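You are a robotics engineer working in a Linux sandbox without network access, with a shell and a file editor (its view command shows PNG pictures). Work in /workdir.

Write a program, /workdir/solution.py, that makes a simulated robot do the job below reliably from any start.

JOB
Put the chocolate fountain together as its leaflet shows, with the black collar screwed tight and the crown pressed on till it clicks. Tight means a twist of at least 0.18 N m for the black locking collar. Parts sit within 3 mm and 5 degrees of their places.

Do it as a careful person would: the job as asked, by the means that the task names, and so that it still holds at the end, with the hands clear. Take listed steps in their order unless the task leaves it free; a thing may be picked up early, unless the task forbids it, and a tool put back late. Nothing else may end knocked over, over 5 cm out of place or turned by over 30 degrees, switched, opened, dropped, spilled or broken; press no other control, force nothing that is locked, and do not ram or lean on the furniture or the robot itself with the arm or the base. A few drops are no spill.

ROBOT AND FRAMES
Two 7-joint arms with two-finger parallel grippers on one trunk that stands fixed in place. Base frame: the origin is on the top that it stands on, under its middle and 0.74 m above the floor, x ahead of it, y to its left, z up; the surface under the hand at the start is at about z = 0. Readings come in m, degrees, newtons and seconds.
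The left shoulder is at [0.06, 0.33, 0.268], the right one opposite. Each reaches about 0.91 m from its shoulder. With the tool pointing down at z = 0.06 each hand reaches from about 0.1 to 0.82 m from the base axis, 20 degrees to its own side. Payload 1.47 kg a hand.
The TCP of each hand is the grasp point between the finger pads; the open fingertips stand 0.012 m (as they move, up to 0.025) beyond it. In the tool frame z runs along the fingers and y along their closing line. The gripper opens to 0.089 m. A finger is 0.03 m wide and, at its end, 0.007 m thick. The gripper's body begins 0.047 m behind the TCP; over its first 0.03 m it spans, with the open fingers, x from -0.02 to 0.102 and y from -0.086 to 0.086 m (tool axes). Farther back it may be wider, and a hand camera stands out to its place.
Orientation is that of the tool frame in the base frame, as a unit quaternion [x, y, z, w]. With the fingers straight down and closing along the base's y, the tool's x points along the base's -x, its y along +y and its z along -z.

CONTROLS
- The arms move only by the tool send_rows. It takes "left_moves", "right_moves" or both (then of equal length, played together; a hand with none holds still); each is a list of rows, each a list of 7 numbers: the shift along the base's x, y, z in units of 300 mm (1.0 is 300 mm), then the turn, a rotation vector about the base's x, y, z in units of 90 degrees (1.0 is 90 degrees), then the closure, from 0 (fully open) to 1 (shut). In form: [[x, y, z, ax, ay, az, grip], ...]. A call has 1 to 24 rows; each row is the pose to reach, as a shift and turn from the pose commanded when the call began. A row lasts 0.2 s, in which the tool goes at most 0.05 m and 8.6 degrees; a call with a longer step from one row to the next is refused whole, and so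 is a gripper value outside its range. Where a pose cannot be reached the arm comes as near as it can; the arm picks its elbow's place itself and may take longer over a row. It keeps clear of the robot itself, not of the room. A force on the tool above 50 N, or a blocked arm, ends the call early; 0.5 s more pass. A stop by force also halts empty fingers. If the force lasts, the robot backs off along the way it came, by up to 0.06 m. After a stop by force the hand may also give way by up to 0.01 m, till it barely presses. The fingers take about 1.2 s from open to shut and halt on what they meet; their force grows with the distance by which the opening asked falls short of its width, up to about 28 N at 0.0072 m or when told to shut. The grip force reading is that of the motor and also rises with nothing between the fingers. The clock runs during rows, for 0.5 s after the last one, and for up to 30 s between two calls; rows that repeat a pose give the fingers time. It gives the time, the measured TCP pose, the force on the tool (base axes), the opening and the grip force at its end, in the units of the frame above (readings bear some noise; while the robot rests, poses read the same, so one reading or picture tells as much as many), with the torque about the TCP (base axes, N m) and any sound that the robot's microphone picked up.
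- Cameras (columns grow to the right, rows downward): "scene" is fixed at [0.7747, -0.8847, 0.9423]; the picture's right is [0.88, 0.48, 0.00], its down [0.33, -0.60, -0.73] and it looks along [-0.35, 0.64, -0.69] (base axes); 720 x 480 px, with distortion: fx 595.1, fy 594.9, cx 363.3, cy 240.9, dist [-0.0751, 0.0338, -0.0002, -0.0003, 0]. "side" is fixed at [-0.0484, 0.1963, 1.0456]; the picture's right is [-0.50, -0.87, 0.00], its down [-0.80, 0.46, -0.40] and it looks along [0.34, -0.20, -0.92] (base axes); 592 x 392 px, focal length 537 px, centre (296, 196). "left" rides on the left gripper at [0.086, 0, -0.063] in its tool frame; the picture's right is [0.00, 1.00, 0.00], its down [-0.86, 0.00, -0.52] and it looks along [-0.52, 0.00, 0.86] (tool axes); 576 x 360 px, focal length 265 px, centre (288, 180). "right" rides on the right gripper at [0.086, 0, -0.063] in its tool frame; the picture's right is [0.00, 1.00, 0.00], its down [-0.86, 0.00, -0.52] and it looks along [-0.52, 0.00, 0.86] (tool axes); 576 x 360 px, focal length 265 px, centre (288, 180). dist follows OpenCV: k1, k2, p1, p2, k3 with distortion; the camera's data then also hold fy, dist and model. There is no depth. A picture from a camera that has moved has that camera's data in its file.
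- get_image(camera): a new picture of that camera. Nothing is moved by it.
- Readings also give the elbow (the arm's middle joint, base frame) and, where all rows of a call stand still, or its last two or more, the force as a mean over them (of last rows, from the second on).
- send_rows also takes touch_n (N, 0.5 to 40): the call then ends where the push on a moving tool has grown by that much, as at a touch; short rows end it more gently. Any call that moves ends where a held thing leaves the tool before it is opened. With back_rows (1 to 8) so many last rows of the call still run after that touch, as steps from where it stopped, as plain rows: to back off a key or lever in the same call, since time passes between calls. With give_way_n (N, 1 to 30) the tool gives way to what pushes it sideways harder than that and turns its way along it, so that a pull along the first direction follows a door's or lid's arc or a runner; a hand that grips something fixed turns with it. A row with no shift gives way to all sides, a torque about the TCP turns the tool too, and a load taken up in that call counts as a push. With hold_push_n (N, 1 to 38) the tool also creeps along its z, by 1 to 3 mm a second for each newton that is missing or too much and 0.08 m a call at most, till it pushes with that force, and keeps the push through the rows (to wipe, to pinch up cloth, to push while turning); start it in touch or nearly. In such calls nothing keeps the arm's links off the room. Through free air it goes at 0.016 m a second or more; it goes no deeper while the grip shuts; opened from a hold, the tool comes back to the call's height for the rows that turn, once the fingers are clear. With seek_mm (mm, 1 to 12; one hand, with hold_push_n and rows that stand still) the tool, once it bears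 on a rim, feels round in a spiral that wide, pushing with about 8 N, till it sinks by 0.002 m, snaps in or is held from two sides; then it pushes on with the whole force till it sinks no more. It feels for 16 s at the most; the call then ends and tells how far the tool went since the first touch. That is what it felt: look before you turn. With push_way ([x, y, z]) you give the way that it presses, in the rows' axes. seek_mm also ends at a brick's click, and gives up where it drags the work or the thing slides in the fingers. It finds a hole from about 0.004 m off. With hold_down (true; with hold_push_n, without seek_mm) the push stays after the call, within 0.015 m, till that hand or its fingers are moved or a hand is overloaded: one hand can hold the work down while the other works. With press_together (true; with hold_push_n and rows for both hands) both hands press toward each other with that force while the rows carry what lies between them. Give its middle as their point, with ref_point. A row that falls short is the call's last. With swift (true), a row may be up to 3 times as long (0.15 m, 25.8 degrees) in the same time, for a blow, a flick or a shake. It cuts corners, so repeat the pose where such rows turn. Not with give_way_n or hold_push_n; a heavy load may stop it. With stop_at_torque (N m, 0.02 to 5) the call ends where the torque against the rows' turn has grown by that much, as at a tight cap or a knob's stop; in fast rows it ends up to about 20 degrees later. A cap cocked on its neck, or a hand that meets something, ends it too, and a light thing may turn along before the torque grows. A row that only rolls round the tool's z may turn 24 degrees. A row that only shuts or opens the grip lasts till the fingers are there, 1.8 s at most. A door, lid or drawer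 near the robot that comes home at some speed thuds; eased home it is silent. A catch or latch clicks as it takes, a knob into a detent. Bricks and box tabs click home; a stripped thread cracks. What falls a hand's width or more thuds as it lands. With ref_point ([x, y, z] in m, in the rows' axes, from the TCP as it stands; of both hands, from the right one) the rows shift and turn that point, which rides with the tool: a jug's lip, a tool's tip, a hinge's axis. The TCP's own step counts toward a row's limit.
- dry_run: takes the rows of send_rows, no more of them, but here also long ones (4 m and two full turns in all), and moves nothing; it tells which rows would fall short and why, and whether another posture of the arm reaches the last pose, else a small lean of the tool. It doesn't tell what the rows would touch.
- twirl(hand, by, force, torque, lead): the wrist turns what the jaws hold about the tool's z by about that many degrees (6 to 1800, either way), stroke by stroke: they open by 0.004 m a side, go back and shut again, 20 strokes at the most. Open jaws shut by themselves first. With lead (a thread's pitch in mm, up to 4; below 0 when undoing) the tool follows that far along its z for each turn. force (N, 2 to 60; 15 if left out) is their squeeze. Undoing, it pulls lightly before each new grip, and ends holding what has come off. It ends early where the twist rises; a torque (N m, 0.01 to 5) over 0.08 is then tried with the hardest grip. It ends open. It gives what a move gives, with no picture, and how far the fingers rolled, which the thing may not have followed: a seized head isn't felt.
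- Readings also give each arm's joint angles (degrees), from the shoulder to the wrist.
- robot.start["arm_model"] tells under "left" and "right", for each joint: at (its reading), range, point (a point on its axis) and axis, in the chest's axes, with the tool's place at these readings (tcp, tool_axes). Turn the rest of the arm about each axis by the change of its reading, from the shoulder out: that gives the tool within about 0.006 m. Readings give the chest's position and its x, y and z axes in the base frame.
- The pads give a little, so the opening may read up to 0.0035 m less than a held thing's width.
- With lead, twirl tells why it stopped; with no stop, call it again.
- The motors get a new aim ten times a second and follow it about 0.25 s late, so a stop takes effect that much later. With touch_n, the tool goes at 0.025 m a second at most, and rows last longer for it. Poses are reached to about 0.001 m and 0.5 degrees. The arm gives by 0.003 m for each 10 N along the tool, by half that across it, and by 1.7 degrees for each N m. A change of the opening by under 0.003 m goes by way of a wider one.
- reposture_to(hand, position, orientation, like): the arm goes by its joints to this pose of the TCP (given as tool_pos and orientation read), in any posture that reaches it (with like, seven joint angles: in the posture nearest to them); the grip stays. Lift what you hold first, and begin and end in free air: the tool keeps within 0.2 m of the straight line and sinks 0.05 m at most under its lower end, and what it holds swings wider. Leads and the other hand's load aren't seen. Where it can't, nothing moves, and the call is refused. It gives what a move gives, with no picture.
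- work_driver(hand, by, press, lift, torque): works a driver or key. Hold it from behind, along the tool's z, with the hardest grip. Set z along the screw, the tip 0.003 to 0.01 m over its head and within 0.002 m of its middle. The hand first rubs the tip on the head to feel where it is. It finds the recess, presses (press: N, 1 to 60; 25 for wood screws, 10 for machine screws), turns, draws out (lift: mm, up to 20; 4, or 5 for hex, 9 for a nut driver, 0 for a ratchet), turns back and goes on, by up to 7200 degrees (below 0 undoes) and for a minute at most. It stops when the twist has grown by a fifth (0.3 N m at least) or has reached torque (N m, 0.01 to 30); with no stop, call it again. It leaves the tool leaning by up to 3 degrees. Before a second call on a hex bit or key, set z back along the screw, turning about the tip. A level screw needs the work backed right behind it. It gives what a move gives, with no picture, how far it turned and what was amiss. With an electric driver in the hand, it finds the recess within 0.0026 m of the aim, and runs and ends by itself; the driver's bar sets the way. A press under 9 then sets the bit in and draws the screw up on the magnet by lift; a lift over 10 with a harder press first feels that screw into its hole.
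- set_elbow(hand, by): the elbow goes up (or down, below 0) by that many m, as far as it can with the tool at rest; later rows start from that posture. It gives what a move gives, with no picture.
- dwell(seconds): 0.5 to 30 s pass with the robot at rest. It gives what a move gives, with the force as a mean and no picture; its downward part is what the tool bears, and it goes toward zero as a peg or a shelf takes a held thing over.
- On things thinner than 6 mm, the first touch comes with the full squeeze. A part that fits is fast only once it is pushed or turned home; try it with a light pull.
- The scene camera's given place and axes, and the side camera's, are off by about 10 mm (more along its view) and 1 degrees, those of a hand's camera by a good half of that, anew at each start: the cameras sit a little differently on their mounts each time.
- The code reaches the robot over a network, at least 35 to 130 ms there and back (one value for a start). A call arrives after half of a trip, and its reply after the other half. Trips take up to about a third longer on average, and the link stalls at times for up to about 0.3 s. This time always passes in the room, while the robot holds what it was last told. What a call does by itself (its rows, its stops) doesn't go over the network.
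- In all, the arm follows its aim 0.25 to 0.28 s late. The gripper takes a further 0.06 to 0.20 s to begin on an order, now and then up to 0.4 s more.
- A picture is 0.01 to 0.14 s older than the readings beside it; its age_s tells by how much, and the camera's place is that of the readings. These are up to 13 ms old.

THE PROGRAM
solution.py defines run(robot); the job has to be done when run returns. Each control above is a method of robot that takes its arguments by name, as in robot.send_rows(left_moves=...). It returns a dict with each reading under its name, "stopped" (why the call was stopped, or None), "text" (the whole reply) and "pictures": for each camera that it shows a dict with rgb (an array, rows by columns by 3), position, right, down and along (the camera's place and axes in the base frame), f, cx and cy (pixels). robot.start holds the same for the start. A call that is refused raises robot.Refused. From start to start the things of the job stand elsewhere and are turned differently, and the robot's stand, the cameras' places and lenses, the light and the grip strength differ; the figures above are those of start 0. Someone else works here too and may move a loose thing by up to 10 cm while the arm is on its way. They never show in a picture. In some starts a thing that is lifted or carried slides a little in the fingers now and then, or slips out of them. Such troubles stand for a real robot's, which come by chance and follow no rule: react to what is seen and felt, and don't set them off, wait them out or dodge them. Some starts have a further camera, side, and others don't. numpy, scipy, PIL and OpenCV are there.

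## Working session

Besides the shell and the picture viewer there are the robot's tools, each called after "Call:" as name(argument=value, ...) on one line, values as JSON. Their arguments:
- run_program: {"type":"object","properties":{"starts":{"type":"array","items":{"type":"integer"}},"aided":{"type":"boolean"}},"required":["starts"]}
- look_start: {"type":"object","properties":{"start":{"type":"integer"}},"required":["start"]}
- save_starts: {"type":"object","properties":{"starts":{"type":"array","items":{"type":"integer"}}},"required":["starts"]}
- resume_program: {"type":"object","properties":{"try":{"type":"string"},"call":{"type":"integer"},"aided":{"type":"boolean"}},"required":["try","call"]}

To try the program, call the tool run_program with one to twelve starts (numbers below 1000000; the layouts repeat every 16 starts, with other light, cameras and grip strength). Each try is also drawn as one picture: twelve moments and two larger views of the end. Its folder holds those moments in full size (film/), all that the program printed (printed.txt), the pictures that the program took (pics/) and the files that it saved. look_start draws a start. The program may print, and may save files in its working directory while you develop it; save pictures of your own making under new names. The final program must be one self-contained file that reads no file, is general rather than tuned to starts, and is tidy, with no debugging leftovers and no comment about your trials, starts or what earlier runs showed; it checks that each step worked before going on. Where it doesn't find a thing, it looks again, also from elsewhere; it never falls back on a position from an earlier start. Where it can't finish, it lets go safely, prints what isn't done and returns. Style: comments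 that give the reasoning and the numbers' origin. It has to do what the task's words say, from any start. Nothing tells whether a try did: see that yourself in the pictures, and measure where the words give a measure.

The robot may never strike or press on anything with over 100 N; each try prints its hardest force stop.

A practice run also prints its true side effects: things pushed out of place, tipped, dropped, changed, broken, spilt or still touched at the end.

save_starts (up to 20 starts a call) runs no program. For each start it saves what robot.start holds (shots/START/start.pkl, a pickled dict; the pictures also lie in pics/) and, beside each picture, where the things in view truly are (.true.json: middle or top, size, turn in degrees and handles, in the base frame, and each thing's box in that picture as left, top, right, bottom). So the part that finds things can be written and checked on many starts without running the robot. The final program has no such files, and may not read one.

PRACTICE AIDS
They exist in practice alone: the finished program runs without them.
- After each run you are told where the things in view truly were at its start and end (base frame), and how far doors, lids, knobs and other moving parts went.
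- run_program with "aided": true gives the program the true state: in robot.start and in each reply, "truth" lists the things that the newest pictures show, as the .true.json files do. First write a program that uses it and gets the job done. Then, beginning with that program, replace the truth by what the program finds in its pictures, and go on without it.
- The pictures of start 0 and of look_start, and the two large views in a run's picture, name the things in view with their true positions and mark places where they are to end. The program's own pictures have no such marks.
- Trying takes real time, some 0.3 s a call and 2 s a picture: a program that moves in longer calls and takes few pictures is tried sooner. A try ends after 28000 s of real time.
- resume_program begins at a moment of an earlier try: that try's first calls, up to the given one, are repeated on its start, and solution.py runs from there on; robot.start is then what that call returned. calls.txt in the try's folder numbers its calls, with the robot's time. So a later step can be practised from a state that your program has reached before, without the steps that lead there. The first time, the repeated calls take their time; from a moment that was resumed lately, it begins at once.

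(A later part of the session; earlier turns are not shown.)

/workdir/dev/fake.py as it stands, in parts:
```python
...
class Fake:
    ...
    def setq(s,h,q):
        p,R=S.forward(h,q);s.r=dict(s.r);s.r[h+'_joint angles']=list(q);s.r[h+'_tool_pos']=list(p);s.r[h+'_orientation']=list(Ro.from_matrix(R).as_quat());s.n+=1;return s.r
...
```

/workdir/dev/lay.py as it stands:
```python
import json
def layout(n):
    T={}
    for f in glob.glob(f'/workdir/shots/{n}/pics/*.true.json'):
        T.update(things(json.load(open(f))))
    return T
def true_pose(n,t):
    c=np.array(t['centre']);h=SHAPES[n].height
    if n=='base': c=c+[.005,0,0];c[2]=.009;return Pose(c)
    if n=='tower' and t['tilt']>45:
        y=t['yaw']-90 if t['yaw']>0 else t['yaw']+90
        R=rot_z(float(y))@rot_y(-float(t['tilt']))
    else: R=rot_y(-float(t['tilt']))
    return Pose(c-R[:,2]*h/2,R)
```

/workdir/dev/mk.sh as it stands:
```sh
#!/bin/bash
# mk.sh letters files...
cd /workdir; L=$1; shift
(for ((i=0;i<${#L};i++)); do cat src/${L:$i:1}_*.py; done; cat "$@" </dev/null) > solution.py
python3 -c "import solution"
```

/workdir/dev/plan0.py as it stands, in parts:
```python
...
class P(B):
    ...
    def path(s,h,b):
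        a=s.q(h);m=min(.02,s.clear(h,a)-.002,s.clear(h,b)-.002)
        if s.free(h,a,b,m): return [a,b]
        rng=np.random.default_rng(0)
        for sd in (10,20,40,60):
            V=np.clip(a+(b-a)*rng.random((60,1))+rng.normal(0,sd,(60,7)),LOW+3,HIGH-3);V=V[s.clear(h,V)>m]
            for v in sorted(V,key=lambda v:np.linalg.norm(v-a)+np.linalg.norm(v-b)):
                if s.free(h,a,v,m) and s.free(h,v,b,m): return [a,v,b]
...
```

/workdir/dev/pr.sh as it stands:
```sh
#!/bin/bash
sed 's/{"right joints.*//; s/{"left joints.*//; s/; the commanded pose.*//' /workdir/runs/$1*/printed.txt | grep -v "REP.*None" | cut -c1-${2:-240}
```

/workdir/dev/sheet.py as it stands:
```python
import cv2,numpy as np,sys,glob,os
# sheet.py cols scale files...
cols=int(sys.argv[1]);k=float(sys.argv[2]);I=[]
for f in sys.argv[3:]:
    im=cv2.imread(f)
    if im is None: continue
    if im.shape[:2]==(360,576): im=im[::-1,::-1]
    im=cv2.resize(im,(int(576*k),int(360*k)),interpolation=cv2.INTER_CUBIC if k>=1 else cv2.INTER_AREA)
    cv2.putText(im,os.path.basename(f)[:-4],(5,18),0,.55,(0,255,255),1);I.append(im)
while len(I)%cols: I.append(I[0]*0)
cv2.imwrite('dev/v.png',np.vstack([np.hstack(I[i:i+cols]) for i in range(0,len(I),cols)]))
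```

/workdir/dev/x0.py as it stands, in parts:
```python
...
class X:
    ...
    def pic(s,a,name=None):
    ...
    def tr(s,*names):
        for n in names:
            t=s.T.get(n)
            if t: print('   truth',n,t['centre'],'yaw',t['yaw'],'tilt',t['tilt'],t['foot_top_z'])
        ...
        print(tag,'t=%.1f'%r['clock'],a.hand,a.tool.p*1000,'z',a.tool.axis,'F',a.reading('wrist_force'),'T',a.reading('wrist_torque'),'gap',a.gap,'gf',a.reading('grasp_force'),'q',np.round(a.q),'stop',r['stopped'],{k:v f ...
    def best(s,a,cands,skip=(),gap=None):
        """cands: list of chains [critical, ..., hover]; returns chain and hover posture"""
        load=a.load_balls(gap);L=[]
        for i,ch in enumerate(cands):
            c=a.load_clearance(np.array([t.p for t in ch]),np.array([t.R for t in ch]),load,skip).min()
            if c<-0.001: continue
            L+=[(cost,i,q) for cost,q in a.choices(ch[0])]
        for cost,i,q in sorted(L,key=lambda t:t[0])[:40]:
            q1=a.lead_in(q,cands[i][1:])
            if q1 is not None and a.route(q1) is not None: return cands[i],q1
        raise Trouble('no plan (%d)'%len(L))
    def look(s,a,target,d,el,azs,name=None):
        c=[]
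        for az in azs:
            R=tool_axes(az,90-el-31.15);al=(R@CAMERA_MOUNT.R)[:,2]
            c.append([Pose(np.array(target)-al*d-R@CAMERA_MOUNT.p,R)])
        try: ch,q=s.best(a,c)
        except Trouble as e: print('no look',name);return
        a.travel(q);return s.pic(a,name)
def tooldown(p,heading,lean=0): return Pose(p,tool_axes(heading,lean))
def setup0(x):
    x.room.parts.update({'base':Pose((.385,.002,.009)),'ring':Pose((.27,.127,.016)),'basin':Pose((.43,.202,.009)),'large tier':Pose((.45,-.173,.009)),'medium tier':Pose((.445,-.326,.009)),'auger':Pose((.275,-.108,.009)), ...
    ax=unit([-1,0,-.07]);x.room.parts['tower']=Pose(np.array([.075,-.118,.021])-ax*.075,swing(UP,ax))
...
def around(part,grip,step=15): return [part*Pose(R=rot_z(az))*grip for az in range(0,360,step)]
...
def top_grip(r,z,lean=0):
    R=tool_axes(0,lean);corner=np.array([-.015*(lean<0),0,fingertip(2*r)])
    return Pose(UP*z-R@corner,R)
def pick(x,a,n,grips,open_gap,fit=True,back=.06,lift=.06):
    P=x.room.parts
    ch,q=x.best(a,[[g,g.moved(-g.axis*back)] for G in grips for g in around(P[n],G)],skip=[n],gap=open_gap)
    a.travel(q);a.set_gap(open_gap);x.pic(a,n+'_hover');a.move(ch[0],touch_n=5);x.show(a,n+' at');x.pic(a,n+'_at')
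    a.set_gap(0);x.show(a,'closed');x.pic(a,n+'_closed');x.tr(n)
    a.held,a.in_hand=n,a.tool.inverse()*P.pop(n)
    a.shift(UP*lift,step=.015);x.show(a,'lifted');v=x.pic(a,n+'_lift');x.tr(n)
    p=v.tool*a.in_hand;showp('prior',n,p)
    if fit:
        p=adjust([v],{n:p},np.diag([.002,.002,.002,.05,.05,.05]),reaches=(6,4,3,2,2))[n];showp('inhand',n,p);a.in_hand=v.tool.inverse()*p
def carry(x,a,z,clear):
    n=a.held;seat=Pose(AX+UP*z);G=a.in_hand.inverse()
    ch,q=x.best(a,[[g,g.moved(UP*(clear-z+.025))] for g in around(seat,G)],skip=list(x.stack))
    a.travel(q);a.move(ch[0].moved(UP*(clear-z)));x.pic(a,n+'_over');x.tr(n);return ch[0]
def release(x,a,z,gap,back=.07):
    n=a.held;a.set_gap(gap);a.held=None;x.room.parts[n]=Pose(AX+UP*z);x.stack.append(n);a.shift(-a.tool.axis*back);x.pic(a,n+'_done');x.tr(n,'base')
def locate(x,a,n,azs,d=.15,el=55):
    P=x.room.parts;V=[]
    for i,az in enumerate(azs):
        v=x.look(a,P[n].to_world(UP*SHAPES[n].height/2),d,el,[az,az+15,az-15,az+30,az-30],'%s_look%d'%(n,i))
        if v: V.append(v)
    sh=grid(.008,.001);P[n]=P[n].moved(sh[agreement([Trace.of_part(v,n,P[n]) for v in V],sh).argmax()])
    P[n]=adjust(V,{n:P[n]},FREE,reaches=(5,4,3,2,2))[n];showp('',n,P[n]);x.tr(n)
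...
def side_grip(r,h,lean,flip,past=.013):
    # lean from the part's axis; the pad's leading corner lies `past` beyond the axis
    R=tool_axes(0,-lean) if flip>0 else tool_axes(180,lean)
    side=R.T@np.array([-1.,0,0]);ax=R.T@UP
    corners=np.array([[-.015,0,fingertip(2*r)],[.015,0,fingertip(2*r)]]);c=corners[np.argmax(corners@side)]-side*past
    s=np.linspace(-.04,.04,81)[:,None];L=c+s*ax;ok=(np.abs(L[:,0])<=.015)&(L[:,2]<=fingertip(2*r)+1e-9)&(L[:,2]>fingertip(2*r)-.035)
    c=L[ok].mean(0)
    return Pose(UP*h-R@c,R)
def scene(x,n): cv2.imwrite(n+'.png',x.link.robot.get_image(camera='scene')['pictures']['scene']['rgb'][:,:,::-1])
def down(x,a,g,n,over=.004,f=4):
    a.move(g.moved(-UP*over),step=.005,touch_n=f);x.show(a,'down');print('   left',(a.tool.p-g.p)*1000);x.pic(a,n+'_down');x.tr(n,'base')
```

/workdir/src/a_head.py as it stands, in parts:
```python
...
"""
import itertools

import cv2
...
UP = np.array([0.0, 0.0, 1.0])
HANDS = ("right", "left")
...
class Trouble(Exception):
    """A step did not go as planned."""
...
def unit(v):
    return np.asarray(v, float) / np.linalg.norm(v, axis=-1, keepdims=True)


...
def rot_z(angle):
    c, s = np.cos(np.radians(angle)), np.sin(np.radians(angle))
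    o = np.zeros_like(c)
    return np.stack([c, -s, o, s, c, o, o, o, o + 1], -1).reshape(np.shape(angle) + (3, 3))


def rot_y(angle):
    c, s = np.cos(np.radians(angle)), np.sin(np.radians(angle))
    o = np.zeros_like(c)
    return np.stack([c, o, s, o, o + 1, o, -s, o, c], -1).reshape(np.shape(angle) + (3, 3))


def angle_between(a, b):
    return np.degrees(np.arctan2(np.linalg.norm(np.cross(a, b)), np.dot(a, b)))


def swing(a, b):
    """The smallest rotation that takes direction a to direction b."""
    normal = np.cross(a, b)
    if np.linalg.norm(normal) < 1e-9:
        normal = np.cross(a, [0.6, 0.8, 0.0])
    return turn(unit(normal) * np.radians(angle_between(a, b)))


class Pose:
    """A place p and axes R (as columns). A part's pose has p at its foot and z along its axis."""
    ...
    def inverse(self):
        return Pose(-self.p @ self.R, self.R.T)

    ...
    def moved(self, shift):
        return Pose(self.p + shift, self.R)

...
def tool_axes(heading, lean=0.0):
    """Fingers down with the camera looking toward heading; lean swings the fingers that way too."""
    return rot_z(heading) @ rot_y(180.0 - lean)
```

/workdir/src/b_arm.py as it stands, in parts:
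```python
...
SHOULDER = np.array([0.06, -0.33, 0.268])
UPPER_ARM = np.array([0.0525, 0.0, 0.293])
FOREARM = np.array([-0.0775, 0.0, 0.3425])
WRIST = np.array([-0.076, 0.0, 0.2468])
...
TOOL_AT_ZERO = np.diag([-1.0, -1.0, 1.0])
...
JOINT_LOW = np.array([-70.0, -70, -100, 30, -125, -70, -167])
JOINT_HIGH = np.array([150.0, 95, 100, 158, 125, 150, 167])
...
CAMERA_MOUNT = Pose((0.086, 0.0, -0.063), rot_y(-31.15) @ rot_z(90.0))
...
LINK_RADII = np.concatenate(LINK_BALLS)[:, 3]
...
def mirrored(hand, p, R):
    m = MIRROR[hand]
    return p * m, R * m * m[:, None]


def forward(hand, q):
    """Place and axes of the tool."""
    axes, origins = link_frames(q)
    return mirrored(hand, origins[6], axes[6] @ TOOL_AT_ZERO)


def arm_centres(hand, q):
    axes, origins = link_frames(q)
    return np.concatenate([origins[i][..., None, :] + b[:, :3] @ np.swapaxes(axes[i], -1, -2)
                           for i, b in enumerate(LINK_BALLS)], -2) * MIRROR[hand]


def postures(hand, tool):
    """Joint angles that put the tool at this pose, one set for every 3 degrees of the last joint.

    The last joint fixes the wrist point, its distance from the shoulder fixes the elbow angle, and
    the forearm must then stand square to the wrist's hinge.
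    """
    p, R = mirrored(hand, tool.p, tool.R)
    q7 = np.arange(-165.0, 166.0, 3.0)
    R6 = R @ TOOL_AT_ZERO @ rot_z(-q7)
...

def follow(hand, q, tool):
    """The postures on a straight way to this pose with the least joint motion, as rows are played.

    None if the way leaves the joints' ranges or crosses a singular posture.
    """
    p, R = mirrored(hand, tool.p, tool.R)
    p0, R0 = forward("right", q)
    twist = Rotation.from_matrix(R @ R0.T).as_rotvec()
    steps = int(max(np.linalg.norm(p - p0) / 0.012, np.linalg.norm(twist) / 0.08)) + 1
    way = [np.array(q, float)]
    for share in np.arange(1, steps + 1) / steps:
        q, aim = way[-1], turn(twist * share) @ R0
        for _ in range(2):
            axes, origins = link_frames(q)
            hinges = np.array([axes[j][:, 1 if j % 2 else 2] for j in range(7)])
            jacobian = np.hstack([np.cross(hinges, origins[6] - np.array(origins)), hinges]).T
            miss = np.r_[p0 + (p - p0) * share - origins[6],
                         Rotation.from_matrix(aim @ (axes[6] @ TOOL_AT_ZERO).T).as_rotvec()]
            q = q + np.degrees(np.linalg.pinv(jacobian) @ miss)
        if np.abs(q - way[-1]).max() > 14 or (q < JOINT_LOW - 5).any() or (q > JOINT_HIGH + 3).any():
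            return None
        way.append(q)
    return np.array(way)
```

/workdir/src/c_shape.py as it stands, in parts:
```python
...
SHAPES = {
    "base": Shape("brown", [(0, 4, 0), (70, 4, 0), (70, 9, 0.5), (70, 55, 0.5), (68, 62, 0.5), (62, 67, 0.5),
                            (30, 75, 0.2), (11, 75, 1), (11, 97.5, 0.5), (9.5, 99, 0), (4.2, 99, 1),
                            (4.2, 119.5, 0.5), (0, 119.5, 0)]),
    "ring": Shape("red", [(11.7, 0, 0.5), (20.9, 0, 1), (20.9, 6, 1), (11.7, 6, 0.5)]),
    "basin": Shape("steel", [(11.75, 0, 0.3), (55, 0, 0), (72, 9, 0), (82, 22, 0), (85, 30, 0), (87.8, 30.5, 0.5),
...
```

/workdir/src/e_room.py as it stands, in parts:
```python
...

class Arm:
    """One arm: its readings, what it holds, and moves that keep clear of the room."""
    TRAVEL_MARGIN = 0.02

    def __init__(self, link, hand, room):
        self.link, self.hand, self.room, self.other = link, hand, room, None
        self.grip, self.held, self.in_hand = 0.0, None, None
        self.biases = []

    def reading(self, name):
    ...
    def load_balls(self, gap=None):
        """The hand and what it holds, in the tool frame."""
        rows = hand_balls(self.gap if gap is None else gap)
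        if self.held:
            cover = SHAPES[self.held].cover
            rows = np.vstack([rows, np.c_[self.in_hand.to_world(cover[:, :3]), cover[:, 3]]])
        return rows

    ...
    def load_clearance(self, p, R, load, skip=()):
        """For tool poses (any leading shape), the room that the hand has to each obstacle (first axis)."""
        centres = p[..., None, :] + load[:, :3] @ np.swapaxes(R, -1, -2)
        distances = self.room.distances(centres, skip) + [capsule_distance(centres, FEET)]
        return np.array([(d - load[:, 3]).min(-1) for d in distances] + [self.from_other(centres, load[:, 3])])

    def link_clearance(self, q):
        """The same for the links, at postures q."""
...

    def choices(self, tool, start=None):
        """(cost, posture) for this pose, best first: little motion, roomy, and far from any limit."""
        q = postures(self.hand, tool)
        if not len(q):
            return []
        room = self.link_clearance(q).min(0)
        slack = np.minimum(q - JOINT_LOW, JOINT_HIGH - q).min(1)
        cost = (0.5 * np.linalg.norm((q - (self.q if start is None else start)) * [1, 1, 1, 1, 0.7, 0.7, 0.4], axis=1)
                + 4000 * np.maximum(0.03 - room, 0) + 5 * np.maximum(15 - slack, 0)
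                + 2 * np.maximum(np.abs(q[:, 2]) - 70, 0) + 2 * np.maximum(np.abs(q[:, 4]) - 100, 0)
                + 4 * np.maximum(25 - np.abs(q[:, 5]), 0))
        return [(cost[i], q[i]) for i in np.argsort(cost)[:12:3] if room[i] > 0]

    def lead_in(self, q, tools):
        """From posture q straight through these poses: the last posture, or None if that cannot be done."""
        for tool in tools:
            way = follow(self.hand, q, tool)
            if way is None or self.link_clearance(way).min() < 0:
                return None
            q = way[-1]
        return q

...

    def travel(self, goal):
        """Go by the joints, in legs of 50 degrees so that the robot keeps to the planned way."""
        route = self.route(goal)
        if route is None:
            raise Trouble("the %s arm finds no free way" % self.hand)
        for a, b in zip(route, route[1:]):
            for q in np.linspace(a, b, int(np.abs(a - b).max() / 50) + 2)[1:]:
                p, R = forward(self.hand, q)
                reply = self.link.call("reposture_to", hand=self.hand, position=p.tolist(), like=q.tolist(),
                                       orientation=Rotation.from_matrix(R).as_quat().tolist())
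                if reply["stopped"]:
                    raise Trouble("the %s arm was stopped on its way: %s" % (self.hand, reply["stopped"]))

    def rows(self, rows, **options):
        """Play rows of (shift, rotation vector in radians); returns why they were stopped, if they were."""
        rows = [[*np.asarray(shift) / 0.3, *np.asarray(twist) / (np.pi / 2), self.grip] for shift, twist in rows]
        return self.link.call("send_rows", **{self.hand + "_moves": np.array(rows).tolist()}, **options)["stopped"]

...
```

```bash
cd /workdir && cat > /tmp/a.py <<'EOF'
import sys;sys.path.insert(0,'dev');from util import *
exec(src(*'abcde')+open('dev/x0.py').read()+open('dev/lay.py').read())
import fake
PARK={'left':np.array([22,-5,5,45,0,70,0.]),'right':np.array([-35,-20,0,70,0,90,0.])}
for h in HANDS: print(forward(h,PARK[h])[0],(arm_centres(h,PARK[h])[:,1]+LINK_RADII).max())
for n in (0,1,4,5,6,7,8,9,12,13,14):
    T=layout(n);f=fake.Fake(n);x=X(f,T['board']['centre'][:2])
    for h in HANDS: x.link.reply=f.setq(h,PARK[h])
    P=x.room.parts
    for k in T:
        if k in SHAPES: P[k]=true_pose(k,T[k])
    for k in ('ring','basin','collar','auger'): P.pop(k,0)
    print(n,T['tower']['centre'],T['tower']['yaw'])
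    for r,hh in ((.0182,.101),(.0208,.063)):
      out=[]
      for l in (45,60,75,90,105,120):
        for fl in (1,-1):
            g=P['tower']*side_grip(r,hh,l,fl)
            a=x.arms['right'];c=a.load_clearance(g.p,g.R,a.load_balls(2*r+.016),['tower'])[1:-1]
            s=''
            for h in HANDS:
                Q=postures(h,g)
                s+=' '+h[0]+('%d'%(1000*x.arms[h].link_clearance(Q).min(0).max()) if len(Q) else '-')
            if c.min()>-.003: out.append('%d:h%d%s'%(l*fl,1000*c.min(),s))
      print('   ',hh,' | '.join(out),flush=True)
EOF
python3 /tmp/a.py
```

```text
[ 0.37 -0.55  0.7 ] -0.1929651261109092
[0.46 0.12 0.86] 0.4303144428102318
0 [0.075, -0.118, 0.021] 91.0
    0.101 45:h1 r-4 l-4 | -45:h1 r-35 l-4 | 60:h3 r-18 l-5 | -60:h3 r-18 l-5 | 75:h5 r-50 l16 | -75:h5 r31 l16 | 90:h9 r19 l26 | -90:h9 r19 l26 | 105:h18 r79 l13 | -105:h18 r20 l13 | 120:h28 r68 l28 | -120:h28 r53 l28
    0.063 45:h3 r-23 l-3 | -45:h3 r-23 l-3 | 60:h8 r18 l5 | -60:h8 r18 l5 | 75:h18 r-42 l30 | -75:h18 r15 l30 | 90:h31 r- l14 | -90:h31 r- l14 | 105:h45 r82 l19 | -105:h45 r29 l19 | 120:h56 r69 l42 | -120:h56 r69 l42
1 [0.026, -0.071, 0.021] -94.0
    0.101 
    0.063 
4 [0.074, -0.204, 0.021] 97.0
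    0.101 45:h8 r- l-4 | -45:h8 r- l-4 | 60:h2 r- l0 | -60:h2 r- l0 | 120:h1 r- l-40 | -120:h1 r- l-40
    0.063 90:h1 r- l-62 | -90:h1 r- l-62 | 105:h13 r- l-56 | -105:h13 r- l-56 | 120:h25 r- l-16 | -120:h25 r- l-16
5 [0.09, -0.206, 0.022] -90.0
    0.101 45:h8 r- l10 | -45:h8 r- l10 | 60:h2 r- l1 | -60:h2 r- l1 | 120:h2 r- l-39 | -120:h2 r- l-39
    0.063 90:h2 r- l-69 | -90:h2 r- l-69 | 105:h14 r- l-56 | -105:h14 r- l-56 | 120:h26 r- l-12 | -120:h26 r- l-12
6 [0.106, -0.118, 0.022] -105.0
    0.101 45:h-2 r-30 l-58 | -45:h-2 r-30 l-58 | 60:h7 r-14 l-27 | -60:h7 r-16 l-27 | 75:h22 r-5 l18 | -75:h22 r-5 l18 | 90:h35 r28 l27 | -90:h39 r28 l27 | 105:h49 r83 l11 | -105:h45 r83 l11 | 120:h53 r68 l19 | -120:h16 r33 l19
    0.063 45:h14 r-16 l-37 | -45:h18 r-28 l-37 | 60:h17 r-7 l-2 | -60:h35 r-7 l-2 | 75:h31 r-33 l43 | -75:h43 r0 l43 | 90:h40 r23 l13 | -90:h41 r23 l13 | 105:h42 r82 l13 | -105:h42 r26 l13 | 120:h41 r69 l32 | -120:h25 r69 l32
7 [0.064, -0.172, 0.021] 97.0
    0.101 45:h38 r- l-14 | -45:h38 r- l-14 | 60:h34 r-25 l10 | -60:h34 r-25 l10 | 75:h28 r- l6 | -75:h28 r- l6 | 90:h25 r- l-14 | -90:h25 r- l-14 | 105:h26 r- l-35 | -105:h26 r- l-35 | 120:h29 r- l-17 | -120:h29 r- l-17
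    0.063 45:h24 r-18 l23 | -45:h24 r-18 l23 | 60:h23 r- l1 | -60:h23 r- l1 | 75:h24 r- l6 | -75:h24 r- l6 | 90:h28 r- l-32 | -90:h28 r- l-32 | 105:h35 r- l-28 | -105:h35 r- l-28 | 120:h44 r- l1 | -120:h44 r- l1
8 [0.071, -0.163, 0.022] -94.0
    0.101 45:h35 r-8 l-8 | -45:h35 r-8 l-8 | 60:h41 r-21 l17 | -60:h41 r-21 l17 | 75:h45 r- l17 | -75:h45 r- l17 | 90:h41 r- l-6 | -90:h41 r- l-6 | 105:h37 r- l-31 | -105:h37 r- l-31 | 120:h36 r- l-21 | -120:h36 r- l-21
    0.063 45:h41 r-24 l19 | -45:h41 r-24 l19 | 60:h38 r14 l14 | -60:h38 r14 l14 | 75:h35 r- l15 | -75:h35 r- l15 | 90:h34 r- l-26 | -90:h34 r- l-26 | 105:h37 r- l-29 | -105:h37 r- l-29 | 120:h42 r- l-4 | -120:h42 r- l-4
9 [0.109, -0.118, 0.022] -102.0
    0.101 45:h0 r-27 l-49 | -45:h0 r-27 l-49 | 60:h8 r-8 l-21 | -60:h8 r-8 l-21 | 75:h22 r3 l24 | -75:h22 r3 l24 | 90:h39 r26 l24 | -90:h38 r26 l24 | 105:h49 r83 l13 | -105:h49 r83 l13 | 120:h46 r68 l25 | -120:h33 r38 l25
    0.063 45:h20 r-21 l-32 | -45:h21 r-21 l-32 | 60:h23 r0 l3 | -60:h24 r0 l3 | 75:h20 r-37 l39 | -75:h20 r0 l39 | 90:h17 r24 l13 | -90:h17 r24 l13 | 105:h18 r82 l17 | -105:h18 r30 l17 | 120:h20 r69 l39 | -120:h20 r69 l39
12 [0.078, -0.073, 0.021] 83.0
    0.101 105:h2 r53 l53 | -105:h2 r53 l53 | 120:h1 r68 l59 | -120:h1 r66 l59
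    0.063 75:h3 r-43 l3 | -75:h7 r-37 l3 | 90:h14 r39 l49 | -90:h24 r38 l48 | 105:h28 r78 l54 | -105:h35 r78 l54 | 120:h34 r69 l69 | -120:h34 r69 l69
13 [0.066, -0.183, 0.022] 96.0
    0.101 45:h30 r- l-12 | -45:h30 r- l-12 | 60:h25 r- l8 | -60:h25 r- l8 | 75:h19 r- l2 | -75:h19 r- l2 | 90:h15 r- l-23 | -90:h15 r- l-22 | 105:h15 r- l-46 | -105:h15 r- l-46 | 120:h18 r- l-28 | -120:h18 r- l-28
    0.063 45:h14 r-16 l23 | -45:h14 r-16 l23 | 60:h12 r- l-2 | -60:h12 r- l-2 | 75:h13 r- l0 | -75:h13 r- l0 | 90:h18 r- l-42 | -90:h17 r- l-42 | 105:h25 r- l-39 | -105:h25 r- l-39 | 120:h35 r- l-8 | -120:h35 r- l-8
14 [0.033, -0.141, 0.021] 94.0
    0.101 45:h30 r-46 l-46 | -45:h30 r-46 l-46 | 60:h30 r-58 l1 | -60:h30 r-58 l1 | 75:h29 r-6 l12 | -75:h29 r-6 l12 | 90:h28 r- l23 | -90:h28 r- l23 | 105:h27 r- l-1 | -105:h27 r- l-1 | 120:h27 r- l0 | -120:h27 r- l0
    0.063 45:h22 r-8 l-8 | -45:h22 r-10 l-8 | 60:h26 r-20 l16 | -60:h26 r-20 l16 | 75:h26 r- l17 | -75:h26 r- l17 | 90:h26 r- l8 | -90:h26 r- l8 | 105:h31 r- l-5 | -105:h31 r- l-5 | 120:h37 r69 l11 | -120:h37 r23 l11
```

```bash
cd /workdir && python3 - <<'EOF'
s=open('src/b_arm.py').read()
a=s.index("def postures(");b=s.index("def follow(")
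s=s[:a]+'''def postures(hand, tools):
    """Joint angles that put the tool at these poses, and which pose each set belongs to.

    There is a set for every 4 degrees of the last joint. That joint fixes the wrist point, whose
    distance from the shoulder fixes the elbow, and the forearm must stand square to the wrist's hinge.
    """
    which, q7 = (v.ravel() for v in np.meshgrid(np.arange(len(tools)), np.arange(-164.0, 165.0, 4.0)))
    p, R = mirrored(hand, np.array([t.p for t in tools])[which], np.array([t.R for t in tools])[which])
    R6 = R @ TOOL_AT_ZERO @ rot_z(-q7)
    reach, hinge = p - R6 @ WRIST - SHOULDER, R6[:, :, 1]
    a, b = np.linalg.norm(UPPER_ARM), np.linalg.norm(FOREARM)
    found = []
    with np.errstate(invalid="ignore", divide="ignore"):
        bend = np.arccos(((reach ** 2).sum(1) - a * a - b * b) / (2 * a * b))
        q4 = np.degrees(bend + np.arctan2(UPPER_ARM[0], UPPER_ARM[2]) - np.arctan2(FOREARM[0], FOREARM[2]))
        in_forearm = rot_y(-q4) @ UPPER_ARM + FOREARM
        flat = reach - (reach * hinge).sum(1, keepdims=True) * hinge
        cosine = in_forearm[:, 2:] / np.linalg.norm(flat, axis=1, keepdims=True)
        for elbow_side in (1, -1):
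            z = cosine * unit(flat) + elbow_side * np.sqrt(1 - cosine ** 2) * np.cross(hinge, unit(flat))
            x = (reach - in_forearm[:, 2:] * z) / in_forearm[:, :1]
            R4 = np.stack([x, np.cross(z, x), z], -1)
            R3, rest = R4 @ rot_y(-q4), np.swapaxes(R4, 1, 2) @ R6
            for s in (1, -1):
                q1, q2, q3, q5, q6 = np.degrees([
                    np.arctan2(s * R3[:, 1, 2], s * R3[:, 0, 2]), s * np.arccos(R3[:, 2, 2]),
                    np.arctan2(s * R3[:, 2, 1], -s * R3[:, 2, 0]),
                    np.arctan2(-rest[:, 0, 1], rest[:, 1, 1]), np.arctan2(-rest[:, 2, 0], rest[:, 2, 2])])
                found.append(np.stack([q1, q2, q3, q4, q5, q6, q7], 1))
        found = np.concatenate(found)
        within = ((found > JOINT_LOW) & (found < JOINT_HIGH)).all(1)
    return found[within], np.tile(which, 4)[within]


'''+s[b:]
open('src/b_arm.py','w').write(s)
s=open('src/e_room.py').read()
a=s.index("    def choices(");b=s.index("    def lead_in(")
s=s[:a]+'''    def plans(self, options, load=None, skip=(), motion=0.5):
        """Yields Plans, best first. An option is (cost, poses): the pose that matters, then the way out.

        The load (balls in the tool frame) need not keep clear of the parts named in skip. A posture
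        costs for the motion to get there, for being cramped, and for nearing a limit or a singularity.
        """
        if not options:
            return
        q, which = postures(self.hand, [tools[0] for _, tools in options])
        cost = (np.array([cost for cost, _ in options], float)[which]
                + motion * np.linalg.norm((q - self.q) * [1, 1, 1, 1, 0.7, 0.7, 0.4], axis=1)
                + 4 * np.maximum(15 - np.minimum(q - JOINT_LOW, JOINT_HIGH - q), 0).sum(1)
                + np.maximum(np.abs(q[:, 2]) - 60, 0) + 3 * np.maximum(25 - np.abs(q[:, 5]), 0))
        load = self.load_balls() if load is None else load
        hand_room, tries, order = {}, np.zeros(len(options)), np.argsort(cost)
        for batch in np.split(order, range(800, len(order), 800)):
            for i in set(which[batch]) - set(hand_room):
                tools = options[i][1]
                room = self.load_clearance(np.array([t.p for t in tools]), np.array([t.R for t in tools]), load, skip)
                hand_room[i] = min(room[0].min() + 0.02 * (room[0].min() > 0), room[1:].min())
            room = np.array([hand_room[i] for i in which[batch]])
            batch, room = batch[room > 0], room[room > 0]
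            link_room = self.link_clearance(q[batch]).min(0) if len(batch) else room
            total = cost[batch] + 4000 * np.maximum(0.025 - link_room, 0) + 6000 * np.maximum(0.015 - room, 0)
            for k in np.argsort(total):
                option = which[batch[k]]
                if link_room[k] > 0 and tries[option] < 3:
                    tries[option] += 1
                    entry = self.lead_in(q[batch[k]], options[option][1][1:])
                    if entry is not None:
                        yield Plan(total[k], option, options[option][1], entry)

    def enter(self, plans):
        """Travel to the entry of the first of these plans that a free way leads to, and return it."""
        for plan in itertools.islice(plans, 6):
            route = self.route(plan.entry)
            if route:
                self.travel(route)
                return plan
        raise Trouble("the %s arm finds no free way" % self.hand)

'''+s[b:]
s=s.replace('''    def travel(self, goal):
        """Go by the joints, in legs of 50 degrees so that the robot keeps to the planned way."""
        route = self.route(goal)
        if route is None:
            raise Trouble("the %s arm finds no free way" % self.hand)
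''','''    def travel(self, route):
        """Go by the joints, in legs of 50 degrees so that the robot keeps to the planned way."""
''')
s=s.replace('''class Arm:
''','''Plan = collections.namedtuple("Plan", "cost option tools entry")
# Postures that hold an idle arm high and out of the way, the left one clear of the fridge.
PARKED = {"left": np.array([22.0, -5, 5, 50, 0, 75, 0]), "right": np.array([-25.0, -20, 0, 70, 0, 90, 0])}


class Arm:
''')
s=s.replace('''    def rows(self, rows''','''    def park(self):
        if np.abs(self.q - PARKED[self.hand])[:6].max() > 12:
            self.enter([Plan(0, 0, [], np.r_[PARKED[self.hand][:6], np.clip(self.q[6], -150, 150)])])

    def rows(self, rows''')
open('src/e_room.py','w').write(s)
s=open('src/a_head.py').read()
s=s.replace("import itertools\n","import collections\nimport itertools\n")
open('src/a_head.py','w').write(s)
s=open('dev/x0.py').read()
a=s.index("    def best(");b=s.index("def tooldown")
s=s[:a]+'''    def goto(s,a,cands,skip=(),gap=None):
        return a.enter(a.plans([(0,c) for c in cands],a.load_balls(gap),skip)).tools
    def look(s,a,target,d,el,azs,name=None):
        c=[];want=-(rot_z(float(azs[0]))@rot_y(float(el)))[:,0]
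        for az in range(0,360,15):
          for lean in range(-70,71,10):
            R=tool_axes(az,lean);al=(R@CAMERA_MOUNT.R)[:,2]
            if angle_between(-al,want)<50: c.append((3*angle_between(-al,want),[Pose(np.array(target)-al*d-R@CAMERA_MOUNT.p,R)]))
        try: a.enter(a.plans(c))
        except Trouble as e: print('no look',name);return
        return s.pic(a,name)
'''+s[b:]
s=s.replace("ch,q=x.best(a,","ch=x.goto(a,").replace("a.travel(q);","")
open('dev/x0.py','w').write(s)
EOF
cat > dev/x7.py <<'EOF'
AX=np.array([.3843,.0027,0])
def run(robot):
    x=X(robot);setup0(x);R,L=x.arms['right'],x.arms['left'];P=x.room.parts
    P['ring']=Pose(AX+UP*.084);P['basin']=Pose(AX+UP*.09);P['collar']=Pose(AX+UP*.093);P['auger']=Pose(AX+UP*.109);x.stack=['base','ring','basin','collar','auger']
    a=R;x.pic(a);x.pic(L);L.park()
    ax=unit([-1,0,-.07]);P['tower']=Pose(np.array([.075,-.118,.021])-ax*.075,rot_y(-94.))
    locate(x,a,'tower',(150,200,100),d=.2,el=55)
    P['tower']=Pose(P['tower'].p,swing(rot_y(-94.)[:,2],P['tower'].axis)@rot_y(-94.))
    pick(x,a,'tower',[side_grip(.0182,.101,l,1) for l in (90,)],.054)
    g=carry(x,a,.093,.245);scene(x,'tower_scene')
    x.look(L,AX+UP*.26,.2,10,[-30,-50,-70,-90,-10],'tower_side');x.tr('tower','auger')
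    down(x,a,g,'tower');x.pic(L,'tower_side2');release(x,a,.093,.06);x.tr('auger');x.pic(L,'tower_side3')
EOF
dev/mk.sh abcde dev/x0.py dev/x7.py; cat > /tmp/a.py <<'EOF'
import sys;sys.path.insert(0,'dev');import fake,os,time,numpy as np
os.makedirs('/tmp/fk',exist_ok=True);os.chdir('/tmp/fk')
fake.S.adjust=lambda v,p,*a,**k:p
fake.S.agreement=lambda t,s:-np.linalg.norm(s,axis=1)
f=fake.Fake(0);t=time.time();fake.S.run(f);print(f.n,time.time()-t)
EOF
cp /tmp/a.py dev/fk0.py; python3 dev/fk0.py 2>&1 | cut -c1-200; tail -1 runs/012*/calls.txt
```

```text
   fit  tower [  75.   -118.     21.01] axis [-1.    0.   -0.07] tilt 94.0
Traceback (most recent call last):
  File "/workdir/dev/fk0.py", line 5, in <module>
    f=fake.Fake(0);t=time.time();fake.S.run(f);print(f.n,time.time()-t)
                                 ~~~~~~~~~~^^^
  File "/workdir/solution.py", line 920, in run
    pick(x,a,'tower',[side_grip(.0182,.101,l,1) for l in (90,)],.054)
    ~~~~^^^^^^^^^^^^^^^^^^^^^^^^^^^^^^^^^^^^^^^^^^^^^^^^^^^^^^^^^^^^^
  File "/workdir/solution.py", line 879, in pick
    ch=x.goto(a,[[g,g.moved(-g.axis*back)] for G in grips for g in around(P[n],G)],skip=[n],gap=open_gap)
  File "/workdir/solution.py", line 839, in goto
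    return a.enter(a.plans([(0,c) for c in cands],a.load_balls(gap),skip)).tools
           ~~~~~~~^^^^^^^^^^^^^^^^^^^^^^^^^^^^^^^^^^^^^^^^^^^^^^^^^^^^^^^^
  File "/workdir/solution.py", line 702, in enter
    raise Trouble("the %s arm finds no free way" % self.hand)
solution.Trouble: the right arm finds no free way
123 231.0 s get_image
```

```bash
cd /workdir && cat > /tmp/a.py <<'EOF'
import sys;sys.path.insert(0,'dev');from util import *
exec(src(*'abcde')+open('dev/x0.py').read()+open('dev/lay.py').read())
import fake
f=fake.Fake(0);x=X(f);setup0(x)
for h in HANDS: x.link.reply=f.setq(h,PARKED[h])
P=x.room.parts;P['tower']=true_pose('tower',layout(0)['tower'])
a=x.arms['right']
for l in (75,90,105):
  for g in around(P['tower'],side_grip(.0182,.101,l,1),180):
    c=a.load_clearance(g.p,g.R,a.load_balls(.054),['tower']);Q,_=postures('right',[g]);print(l,g.p,g.axis,c.argmin(),c.min())
    if len(Q):
        L=a.link_clearance(Q);i=L.min(0).argmax();print(Q[i],L[:,i].argmin(),L[:,i].min(),a.lead_in(Q[i],[g.moved(-g.axis*.06)]))
EOF
python3 /tmp/a.py
```

```text
75 [ 0.04 -0.12  0.03] [ 0.33  0.01 -0.95] 3 0.0046008358229720735
[   7.84  -53.96   88.92  154.15 -124.97  -44.42   48.  ] 4 -0.05001240330658663 None
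75 [ 0.05 -0.12  0.  ] [0.19 0.   0.98] 0 -0.16393608550381722
90 [ 0.05 -0.12  0.03] [ 0.07  0.   -1.  ] 0 0.007620845638777369
90 [ 0.05 -0.12  0.01] [-0.07 -0.    1.  ] 0 -0.1626598593131401
105 [ 0.05 -0.12  0.03] [-0.19 -0.   -0.98] 0 0.0096803237120179
[ 147.29   23.39  -83.22  157.5  -123.45  -40.71   12.  ] 3 0.07909388236325537 None
105 [ 0.05 -0.12  0.01] [-0.33 -0.01  0.95] 0 -0.15871446435333672
```

```bash
cd /workdir && cat > /tmp/a.py <<'EOF'
import sys;sys.path.insert(0,'dev');from util import *
exec(src(*'abcde')+open('dev/x0.py').read()+open('dev/lay.py').read())
import fake
for n in (0,1,11):
    T=layout(n);f=fake.Fake(n);x=X(f,T['board']['centre'][:2])
    for h in HANDS: x.link.reply=f.setq(h,PARKED[h])
    P=x.room.parts
    for k in T:
        if k in SHAPES: P[k]=true_pose(k,T[k])
    AX=P['base'].p*[1,1,0]
    for k,z in (('ring',.084),('basin',.09),('collar',.093),('auger',.109)): P[k]=Pose(AX+UP*z)
    for name,z,top,gap,grips in (('tower',.093,.27,.036,{l*fl:side_grip(.0182,.101,l,fl) for l in (45,60,75,90) for fl in (1,-1)}),('large tier',.12,.27,.05,{50:top_grip(.025,.02,-50)})):
      P.pop(name);out=[]
      for key,G in grips.items():
        s=''
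        for h in HANDS:
            a=x.arms[h];a.held=name;a.in_hand=G.inverse();t=time.time()
            pl=list(itertools.islice(a.plans([(0,[g,g.moved(UP*(top-z))]) for g in around(Pose(AX+UP*z),G)],a.load_balls(gap),['base','ring','basin','collar','auger','tower'],motion=0),1));a.held=None
            s+=' %s%s'%(h[0],'%d'%pl[0].cost if pl else '-')
        out.append('%d:%s'%(key,s))
      P[name]=Pose(AX+UP*z)
      print(n,name,' | '.join(out),time.time()-t,flush=True)
EOF
python3 /tmp/a.py
```

```text
0 tower 45: r0 l0 | -45: r0 l0 | 60: r0 l0 | -60: r0 l0 | 75: r0 l0 | -75: r0 l0 | 90: r0 l0 | -90: r0 l0 0.21303081512451172
0 large tier 50: r0 l0 0.18536829948425293
1 tower 45: r0 l0 | -45: r0 l0 | 60: r0 l0 | -60: r0 l0 | 75: r0 l0 | -75: r0 l0 | 90: r0 l0 | -90: r0 l0 0.0734868049621582
1 large tier 50: r0 l0 0.1220860481262207
11 tower 45: r0 l0 | -45: r0 l0 | 60: r0 l0 | -60: r0 l0 | 75: r0 l0 | -75: r0 l0 | 90: r0 l0 | -90: r0 l0 0.0773305892944336
11 large tier 50: r0 l0 1.172696590423584
```

```bash
cd /workdir && cat > dev/x7.py <<'EOF'
AX=np.array([.3843,.0027,0])
def run(robot):
    x=X(robot);setup0(x);R,L=x.arms['right'],x.arms['left'];P=x.room.parts
    P['ring']=Pose(AX+UP*.084);P['basin']=Pose(AX+UP*.09);P['collar']=Pose(AX+UP*.093);P['auger']=Pose(AX+UP*.109);x.stack=['base','ring','basin','collar','auger']
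    a=L;x.pic(R);x.pic(L);R.park()
    ax=unit([-1,0,-.07]);P['tower']=Pose(np.array([.075,-.118,.021])-ax*.075,rot_y(-94.))
    locate(x,a,'tower',(-150,-100,-50),d=.2,el=55)
    P['tower']=Pose(P['tower'].p,swing(rot_y(-94.)[:,2],P['tower'].axis)@rot_y(-94.))
    pick(x,a,'tower',[side_grip(.0182,.101,l,1) for l in (75,90,)],.054)
    g=carry(x,a,.093,.245);scene(x,'tower_scene')
    x.look(R,AX+UP*.26,.2,10,[90],'tower_side');x.tr('tower','auger')
    down(x,a,g,'tower');x.pic(R,'tower_side2');release(x,a,.093,.06);x.tr('auger');x.pic(R,'tower_side3')
    a.park();a=R
    x.look(R,AX+UP*.19,.13,15,[90],'tower_side4')
    for n,z,r,h in (('large tier',.12,.0253,.031),('medium tier',.159,.0227,.030),('small tier',.196,.0202,.028)):
        locate(x,a,n,(0,90),d=.17,el=55)
        P[n]=Pose([*P[n].p[:2],.009])
        pick(x,a,n,[top_grip(r,h-.0115,-50)],2*r+.016)
        g=carry(x,a,z,.235);down(x,a,g,n,over=.012);release(x,a,z,2*r+.016,.05)
EOF
dev/mk.sh abcde dev/x0.py dev/x7.py; python3 dev/fk0.py 2>&1 | cut -c1-200 | tail -5
```

```text
   fit prior small tier [ 300. -313.   83.] axis [0. 0. 1.] tilt 0.0
   fit inhand small tier [ 300. -313.   83.] axis [0. 0. 1.] tilt 0.0
down t=0.0 right [390.4   -3.4  227.32] z [-0.54  0.54 -0.64] F [ 0.4  0.6 -0.6] T [ 0.02  0.01 -0.01] gap 0.03 gf 0.2 q [ -27.   18.   55.  114.   35.   75. -121.] stop None {}
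   left [  0.  -0. -12.]
94 25.279967546463013
```

Call:
resume_program(try="012_start0", call=123, aided=true)

```text
start 0: the program crashed; ended at 370 s after 101 calls; force stops 0; side effects: none; picture: runs/013_start0/film.png
truly, at the start (base frame, m): red sealing ring middle [0.27, 0.127, 0.019], turned -90.0 degrees; steel chocolate basin middle [0.43, 0.202, 0.026], turned -90.0 degrees; cream auger middle [0.275, -0.108, 0.073], turned -90.0 degrees; stepped steel tower middle [0.075, -0.118, 0.021], turned 91.0 degrees; large steel tier middle [0.45, -0.173, 0.025], turned -90.0 degrees; medium steel tier middle [0.445, -0.326, 0.024], turned -90.0 degrees; small steel tier middle [0.3, -0.313, 0.023], turned -90.0 degrees; black locking collar middle [0.195, 0.092, 0.012], turned 161.0 degrees; brown crown cup middle [0.231, 0.368, 0.021], turned -109.0 degrees; chocolate fountain base middle [0.38, 0.002, 0.069], turned -90.0 degrees; chocolate fountain leaflet middle [0.644, 0.002, 0.133], turned -90.0 degrees; teal fountain board middle [0.375, 0.002, 0.011], turned -90.0 degrees
truly, at the end (base frame, m): steel chocolate basin middle [0.385, 0.003, 0.106], turned -139.0 degrees; cream auger middle [0.383, 0.002, 0.173], turned -105.0 degrees; stepped steel tower middle [0.384, 0.003, 0.168], turned -177.0 degrees; large steel tier middle [0.384, 0.003, 0.138], turned -75.0 degrees; medium steel tier middle [0.582, -0.401, 0.02], turned -116.0 degrees; small steel tier middle [0.3, -0.313, 0.023], turned -90.0 degrees; black locking collar middle [0.384, 0.002, 0.1], turned 87.0 degrees; brown crown cup middle [0.231, 0.368, 0.021], turned -109.0 degrees
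] axis [-0.  0.  1.] tilt 0.3
   truth medium tier [0.445, -0.326, 0.024] yaw -90.0 tilt 0 [0.009, 0.039]
medium tier at t=363.9 right [ 450.26 -332.94   53.44] z [-0.39  0.66 -0.64] F [0.2 0.9 0.2] T [-0.02 -0.01  0.01] gap 0.0611 gf 0.1 q [ -40.   32.   23.  114.   21.   75. -148.] stop None {"right joints allow a turn about the tool's z of": [340.0, -90.0]}
closed t=365.9 right [ 450.27 -333.23   53.66] z [-0.38  0.66 -0.64] F [-0.3  0.5  1. ] T [-0.03  0.    0.  ] gap 0.0455 gf 27.1 q [ -40.   32.   23.  114.   21.   75. -148.] stop None {"right joints allow a turn about the tool's z of": [340.0, -90.0]}
   truth medium tier [0.446, -0.325, 0.024] yaw -90.0 tilt 0 [0.009, 0.039]
lifted t=367.8 right [ 450.68 -333.73  113.56] z [-0.38  0.66 -0.64] F [ 0.1  0.9 -1. ] T [ 0.   -0.01 -0.01] gap 0.0455 gf 27.0 q [ -41.   25.   25.  114.   23.   82. -146.] stop None {"right joints allow a turn about the tool's z of": [330.0, -30.0]}
   truth medium tier [0.446, -0.326, 0.084] yaw -90.0 tilt 0 [0.069, 0.099]
   fit prior medium tier [ 446.4  -326.95   83.87] axis [ 0. -0.  1.] tilt 0.1
   fit inhand medium tier [ 446.82 -326.32   84.53] axis [0. 0. 1.] tilt 0.1
  REP right dt 2.6 [ -41.   25.   25.  114.   23.   82. -146.] -> [ -44.    9.   16.   84.   44.   97. -105.] got [ -47.   10.   19.   84.   44.   96. -105.] stopped (right hand): the held thing left the tool; the commanded pose is now the measured one
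Traceback (most recent call last):
  File "solution.py", line 930, in run
    g=carry(x,a,z,.235);down(x,a,g,n,over=.012);release(x,a,z,2*r+.016,.05)
  File "solution.py", line 889, in carry
    ch=x.goto(a,[[g,g.moved(UP*(clear-z+.025))] for g in around(seat,G)],skip=list(x.stack))
  File "solution.py", line 839, in goto
    return a.enter(a.plans([(0,c) for c in cands],a.load_balls(gap),skip)).tools
           ~~~~~~~^^^^^^^^^^^^^^^^^^^^^^^^^^^^^^^^^^^^^^^^^^^^^^^^^^^^^^^^
  File "solution.py", line 700, in enter
    self.travel(route)
    ~~~~~~~~~~~^^^^^^^
  File "solution.py", line 758, in travel
    raise Trouble("the %s arm was stopped on its way: %s" % (self.hand, reply["stopped"]))
<run_path>.Trouble: the right arm was stopped on its way: stopped (right hand): the held thing left the tool; the commanded pose is now the measured one
```

```bash
cd /workdir && dev/pr.sh 013 170; cd runs/013*; python3 ../../dev/sheet.py 3 1.0 2>/dev/null; cd ../..; python3 dev/sheet.py 3 1.0 runs/013_start0/{tower_look1,tower_at,tower_over,tower_scene,tower_side,tower_side4,large\ tier_closed,large\ tier_over,large\ tier_done,medium\ tier_over,small\ tier_over,small\ tier_done}.png
```

```text
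   fit  tower [  75.28 -116.18   18.89] axis [-1.   -0.03 -0.09] tilt 94.9
   truth tower [0.075, -0.118, 0.021] yaw 91.0 tilt 94 [-0.016, 0.059]
tower at t=271.6 left [  48.93 -115.09   27.73] z [ 0.08 -0.   -1.  ] F [-0.1  0.2 -0.3] T [0.01 0.   0.01] gap 0.0539 gf 0.0 q [ 44.  25.  48. 132. -39.  38. -56.] stop 
closed t=273.3 left [  48.91 -115.44   27.9 ] z [ 0.08 -0.   -1.  ] F [0.3 0.4 0.2] T [0.   0.03 0.02] gap 0.0359 gf 27.1 q [ 44.  25.  48. 131. -39.  38. -56.] stop None
   truth tower [0.075, -0.115, 0.021] yaw 89.0 tilt 94 [-0.016, 0.059]
lifted t=275.2 left [  49.19 -117.15   88.48] z [ 0.08 -0.   -1.  ] F [-0.8  0.1 -0.4] T [0.02 0.03 0.  ] gap 0.0359 gf 26.7 q [ 36.  16.  57. 131. -26.  44. -66.] stop N
   truth tower [0.076, -0.117, 0.082] yaw 90.0 tilt 94 [0.044, 0.119]
   fit prior tower [  75.49 -117.84   79.59] axis [-1.   -0.03 -0.08] tilt 94.8
   fit inhand tower [  78.52 -117.1    78.29] axis [-0.99 -0.03 -0.1 ] tilt 96.0
   truth tower [0.386, 0.005, 0.325] yaw -176.0 tilt 2 [0.248, 0.401]
   truth tower [0.386, 0.005, 0.325] yaw -176.0 tilt 2 [0.248, 0.401]
   truth auger [0.383, 0.002, 0.173] yaw -105.0 tilt 0 [0.109, 0.237]
down t=295.9 left [390.59  14.45 193.13] z [-0.5  -0.86  0.02] F [ 0.4  0.  -0.7] T [-0.02 -0.06  0.  ] gap 0.0359 gf 27.4 q [   2.   28.   10.  120.   72.   97. -148.] s
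   left [ 0.29 -0.22 -3.03]
   truth tower [0.386, 0.005, 0.169] yaw -177.0 tilt 2 [0.093, 0.245]
   truth base [0.379, 0.003, 0.069] yaw -93.0 tilt 0 [0.009, 0.129]
   truth tower [0.384, 0.003, 0.168] yaw -177.0 tilt 0 [0.093, 0.243]
   truth base [0.379, 0.003, 0.069] yaw -93.0 tilt 0 [0.009, 0.129]
   truth auger [0.383, 0.002, 0.173] yaw -105.0 tilt 0 [0.109, 0.237]
   fit  large tier [ 450.83 -173.19   24.49] axis [-0.02  0.    1.  ] tilt 1.1
   truth large tier [0.45, -0.173, 0.025] yaw -90.0 tilt 0 [0.009, 0.04]
large tier at t=331.0 right [ 452.55 -180.4    53.02] z [-0.2   0.74 -0.64] F [-0.1  0.2  0.4] T [-0.01  0.01  0.  ] gap 0.0666 gf 0.0 q [ -33.   26.   34.  130.   44.   
closed t=332.7 right [ 452.47 -180.99   53.74] z [-0.2   0.74 -0.64] F [-1.2  0.1  3.5] T [-0.11  0.08  0.03] gap 0.0504 gf 28.1 q [ -33.   25.   34.  130.   44.   54. -1
   truth large tier [0.45, -0.173, 0.025] yaw -90.0 tilt 0 [0.009, 0.04]
lifted t=334.5 right [ 452.67 -179.87  114.17] z [-0.2   0.74 -0.64] F [ 0.4 -0.6 -0.5] T [0.01 0.03 0.01] gap 0.0504 gf 27.1 q [ -36.   15.   36.  131.   46.   62. -136.
   truth large tier [0.45, -0.172, 0.085] yaw -90.0 tilt 0 [0.069, 0.101]
   fit prior large tier [ 451.5  -172.17   85.11] axis [-0.  0.  1.] tilt 0.2
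   fit inhand large tier [ 451.18 -172.26   85.42] axis [-0.02 -0.01  1.  ] tilt 1.2
   truth large tier [0.385, 0.001, 0.25] yaw -75.0 tilt 1 [0.233, 0.268]
down t=347.4 right [389.1   -3.65 167.58] z [-0.4   0.66 -0.64] F [-0.6 -0.3  1.2] T [ 0.01 -0.01  0.05] gap 0.0504 gf 27.3 q [ -20.   12.   46.  127.   49.   61. -124.] 
   left [0.82 0.16 3.07]
   truth large tier [0.384, 0.003, 0.139] yaw -75.0 tilt 1 [0.121, 0.156]
   truth base [0.379, 0.003, 0.069] yaw -93.0 tilt 0 [0.009, 0.129]
   truth large tier [0.384, 0.003, 0.138] yaw -75.0 tilt 0 [0.122, 0.154]
   truth base [0.379, 0.003, 0.069] yaw -93.0 tilt 0 [0.009, 0.129]
   fit  medium tier [ 445.89 -326.36   23.53] axis [-0.  0.  1.] tilt 0.3
   truth medium tier [0.445, -0.326, 0.024] yaw -90.0 tilt 0 [0.009, 0.039]
medium tier at t=363.9 right [ 450.26 -332.94   53.44] z [-0.39  0.66 -0.64] F [0.2 0.9 0.2] T [-0.02 -0.01  0.01] gap 0.0611 gf 0.1 q [ -40.   32.   23.  114.   21.   75
closed t=365.9 right [ 450.27 -333.23   53.66] z [-0.38  0.66 -0.64] F [-0.3  0.5  1. ] T [-0.03  0.    0.  ] gap 0.0455 gf 27.1 q [ -40.   32.   23.  114.   21.   75. -1
   truth medium tier [0.446, -0.325, 0.024] yaw -90.0 tilt 0 [0.009, 0.039]
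lifted t=367.8 right [ 450.68 -333.73  113.56] z [-0.38  0.66 -0.64] F [ 0.1  0.9 -1. ] T [ 0.   -0.01 -0.01] gap 0.0455 gf 27.0 q [ -41.   25.   25.  114.   23.   82. -1
   truth medium tier [0.446, -0.326, 0.084] yaw -90.0 tilt 0 [0.069, 0.099]
   fit prior medium tier [ 446.4  -326.95   83.87] axis [ 0. -0.  1.] tilt 0.1
   fit inhand medium tier [ 446.82 -326.32   84.53] axis [0. 0. 1.] tilt 0.1
  REP right dt 2.6 [ -41.   25.   25.  114.   23.   82. -146.] -> [ -44.    9.   16.   84.   44.   97. -105.] got [ -47.   10.   19.   84.   44.   96. -105.] stopped (rig
Traceback (most recent call last):
  File "solution.py", line 930, in run
    g=carry(x,a,z,.235);down(x,a,g,n,over=.012);release(x,a,z,2*r+.016,.05)
  File "solution.py", line 889, in carry
    ch=x.goto(a,[[g,g.moved(UP*(clear-z+.025))] for g in around(seat,G)],skip=list(x.stack))
  File "solution.py", line 839, in goto
    return a.enter(a.plans([(0,c) for c in cands],a.load_balls(gap),skip)).tools
           ~~~~~~~^^^^^^^^^^^^^^^^^^^^^^^^^^^^^^^^^^^^^^^^^^^^^^^^^^^^^^^^
  File "solution.py", line 700, in enter
    self.travel(route)
    ~~~~~~~~~~~^^^^^^^
  File "solution.py", line 758, in travel
    raise Trouble("the %s arm was stopped on its way: %s" % (self.hand, reply["stopped"]))
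<run_path>.Trouble: the right arm was stopped on its way: stopped (right hand): the held thing left the tool[ WARN:0@0.612] global loadsave.cpp:275 findDecoder imread_('runs/013_start0/medium tier_over.png'): can't open/read file: check file path/integrity
[ WARN:0@0.613] global loadsave.cpp:275 findDecoder imread_('runs/013_start0/small tier_over.png'): can't open/read file: check file path/integrity
[ WARN:0@0.613] global loadsave.cpp:275 findDecoder imread_('runs/013_start0/small tier_done.png'): can't open/read file: check file path/integrity
```

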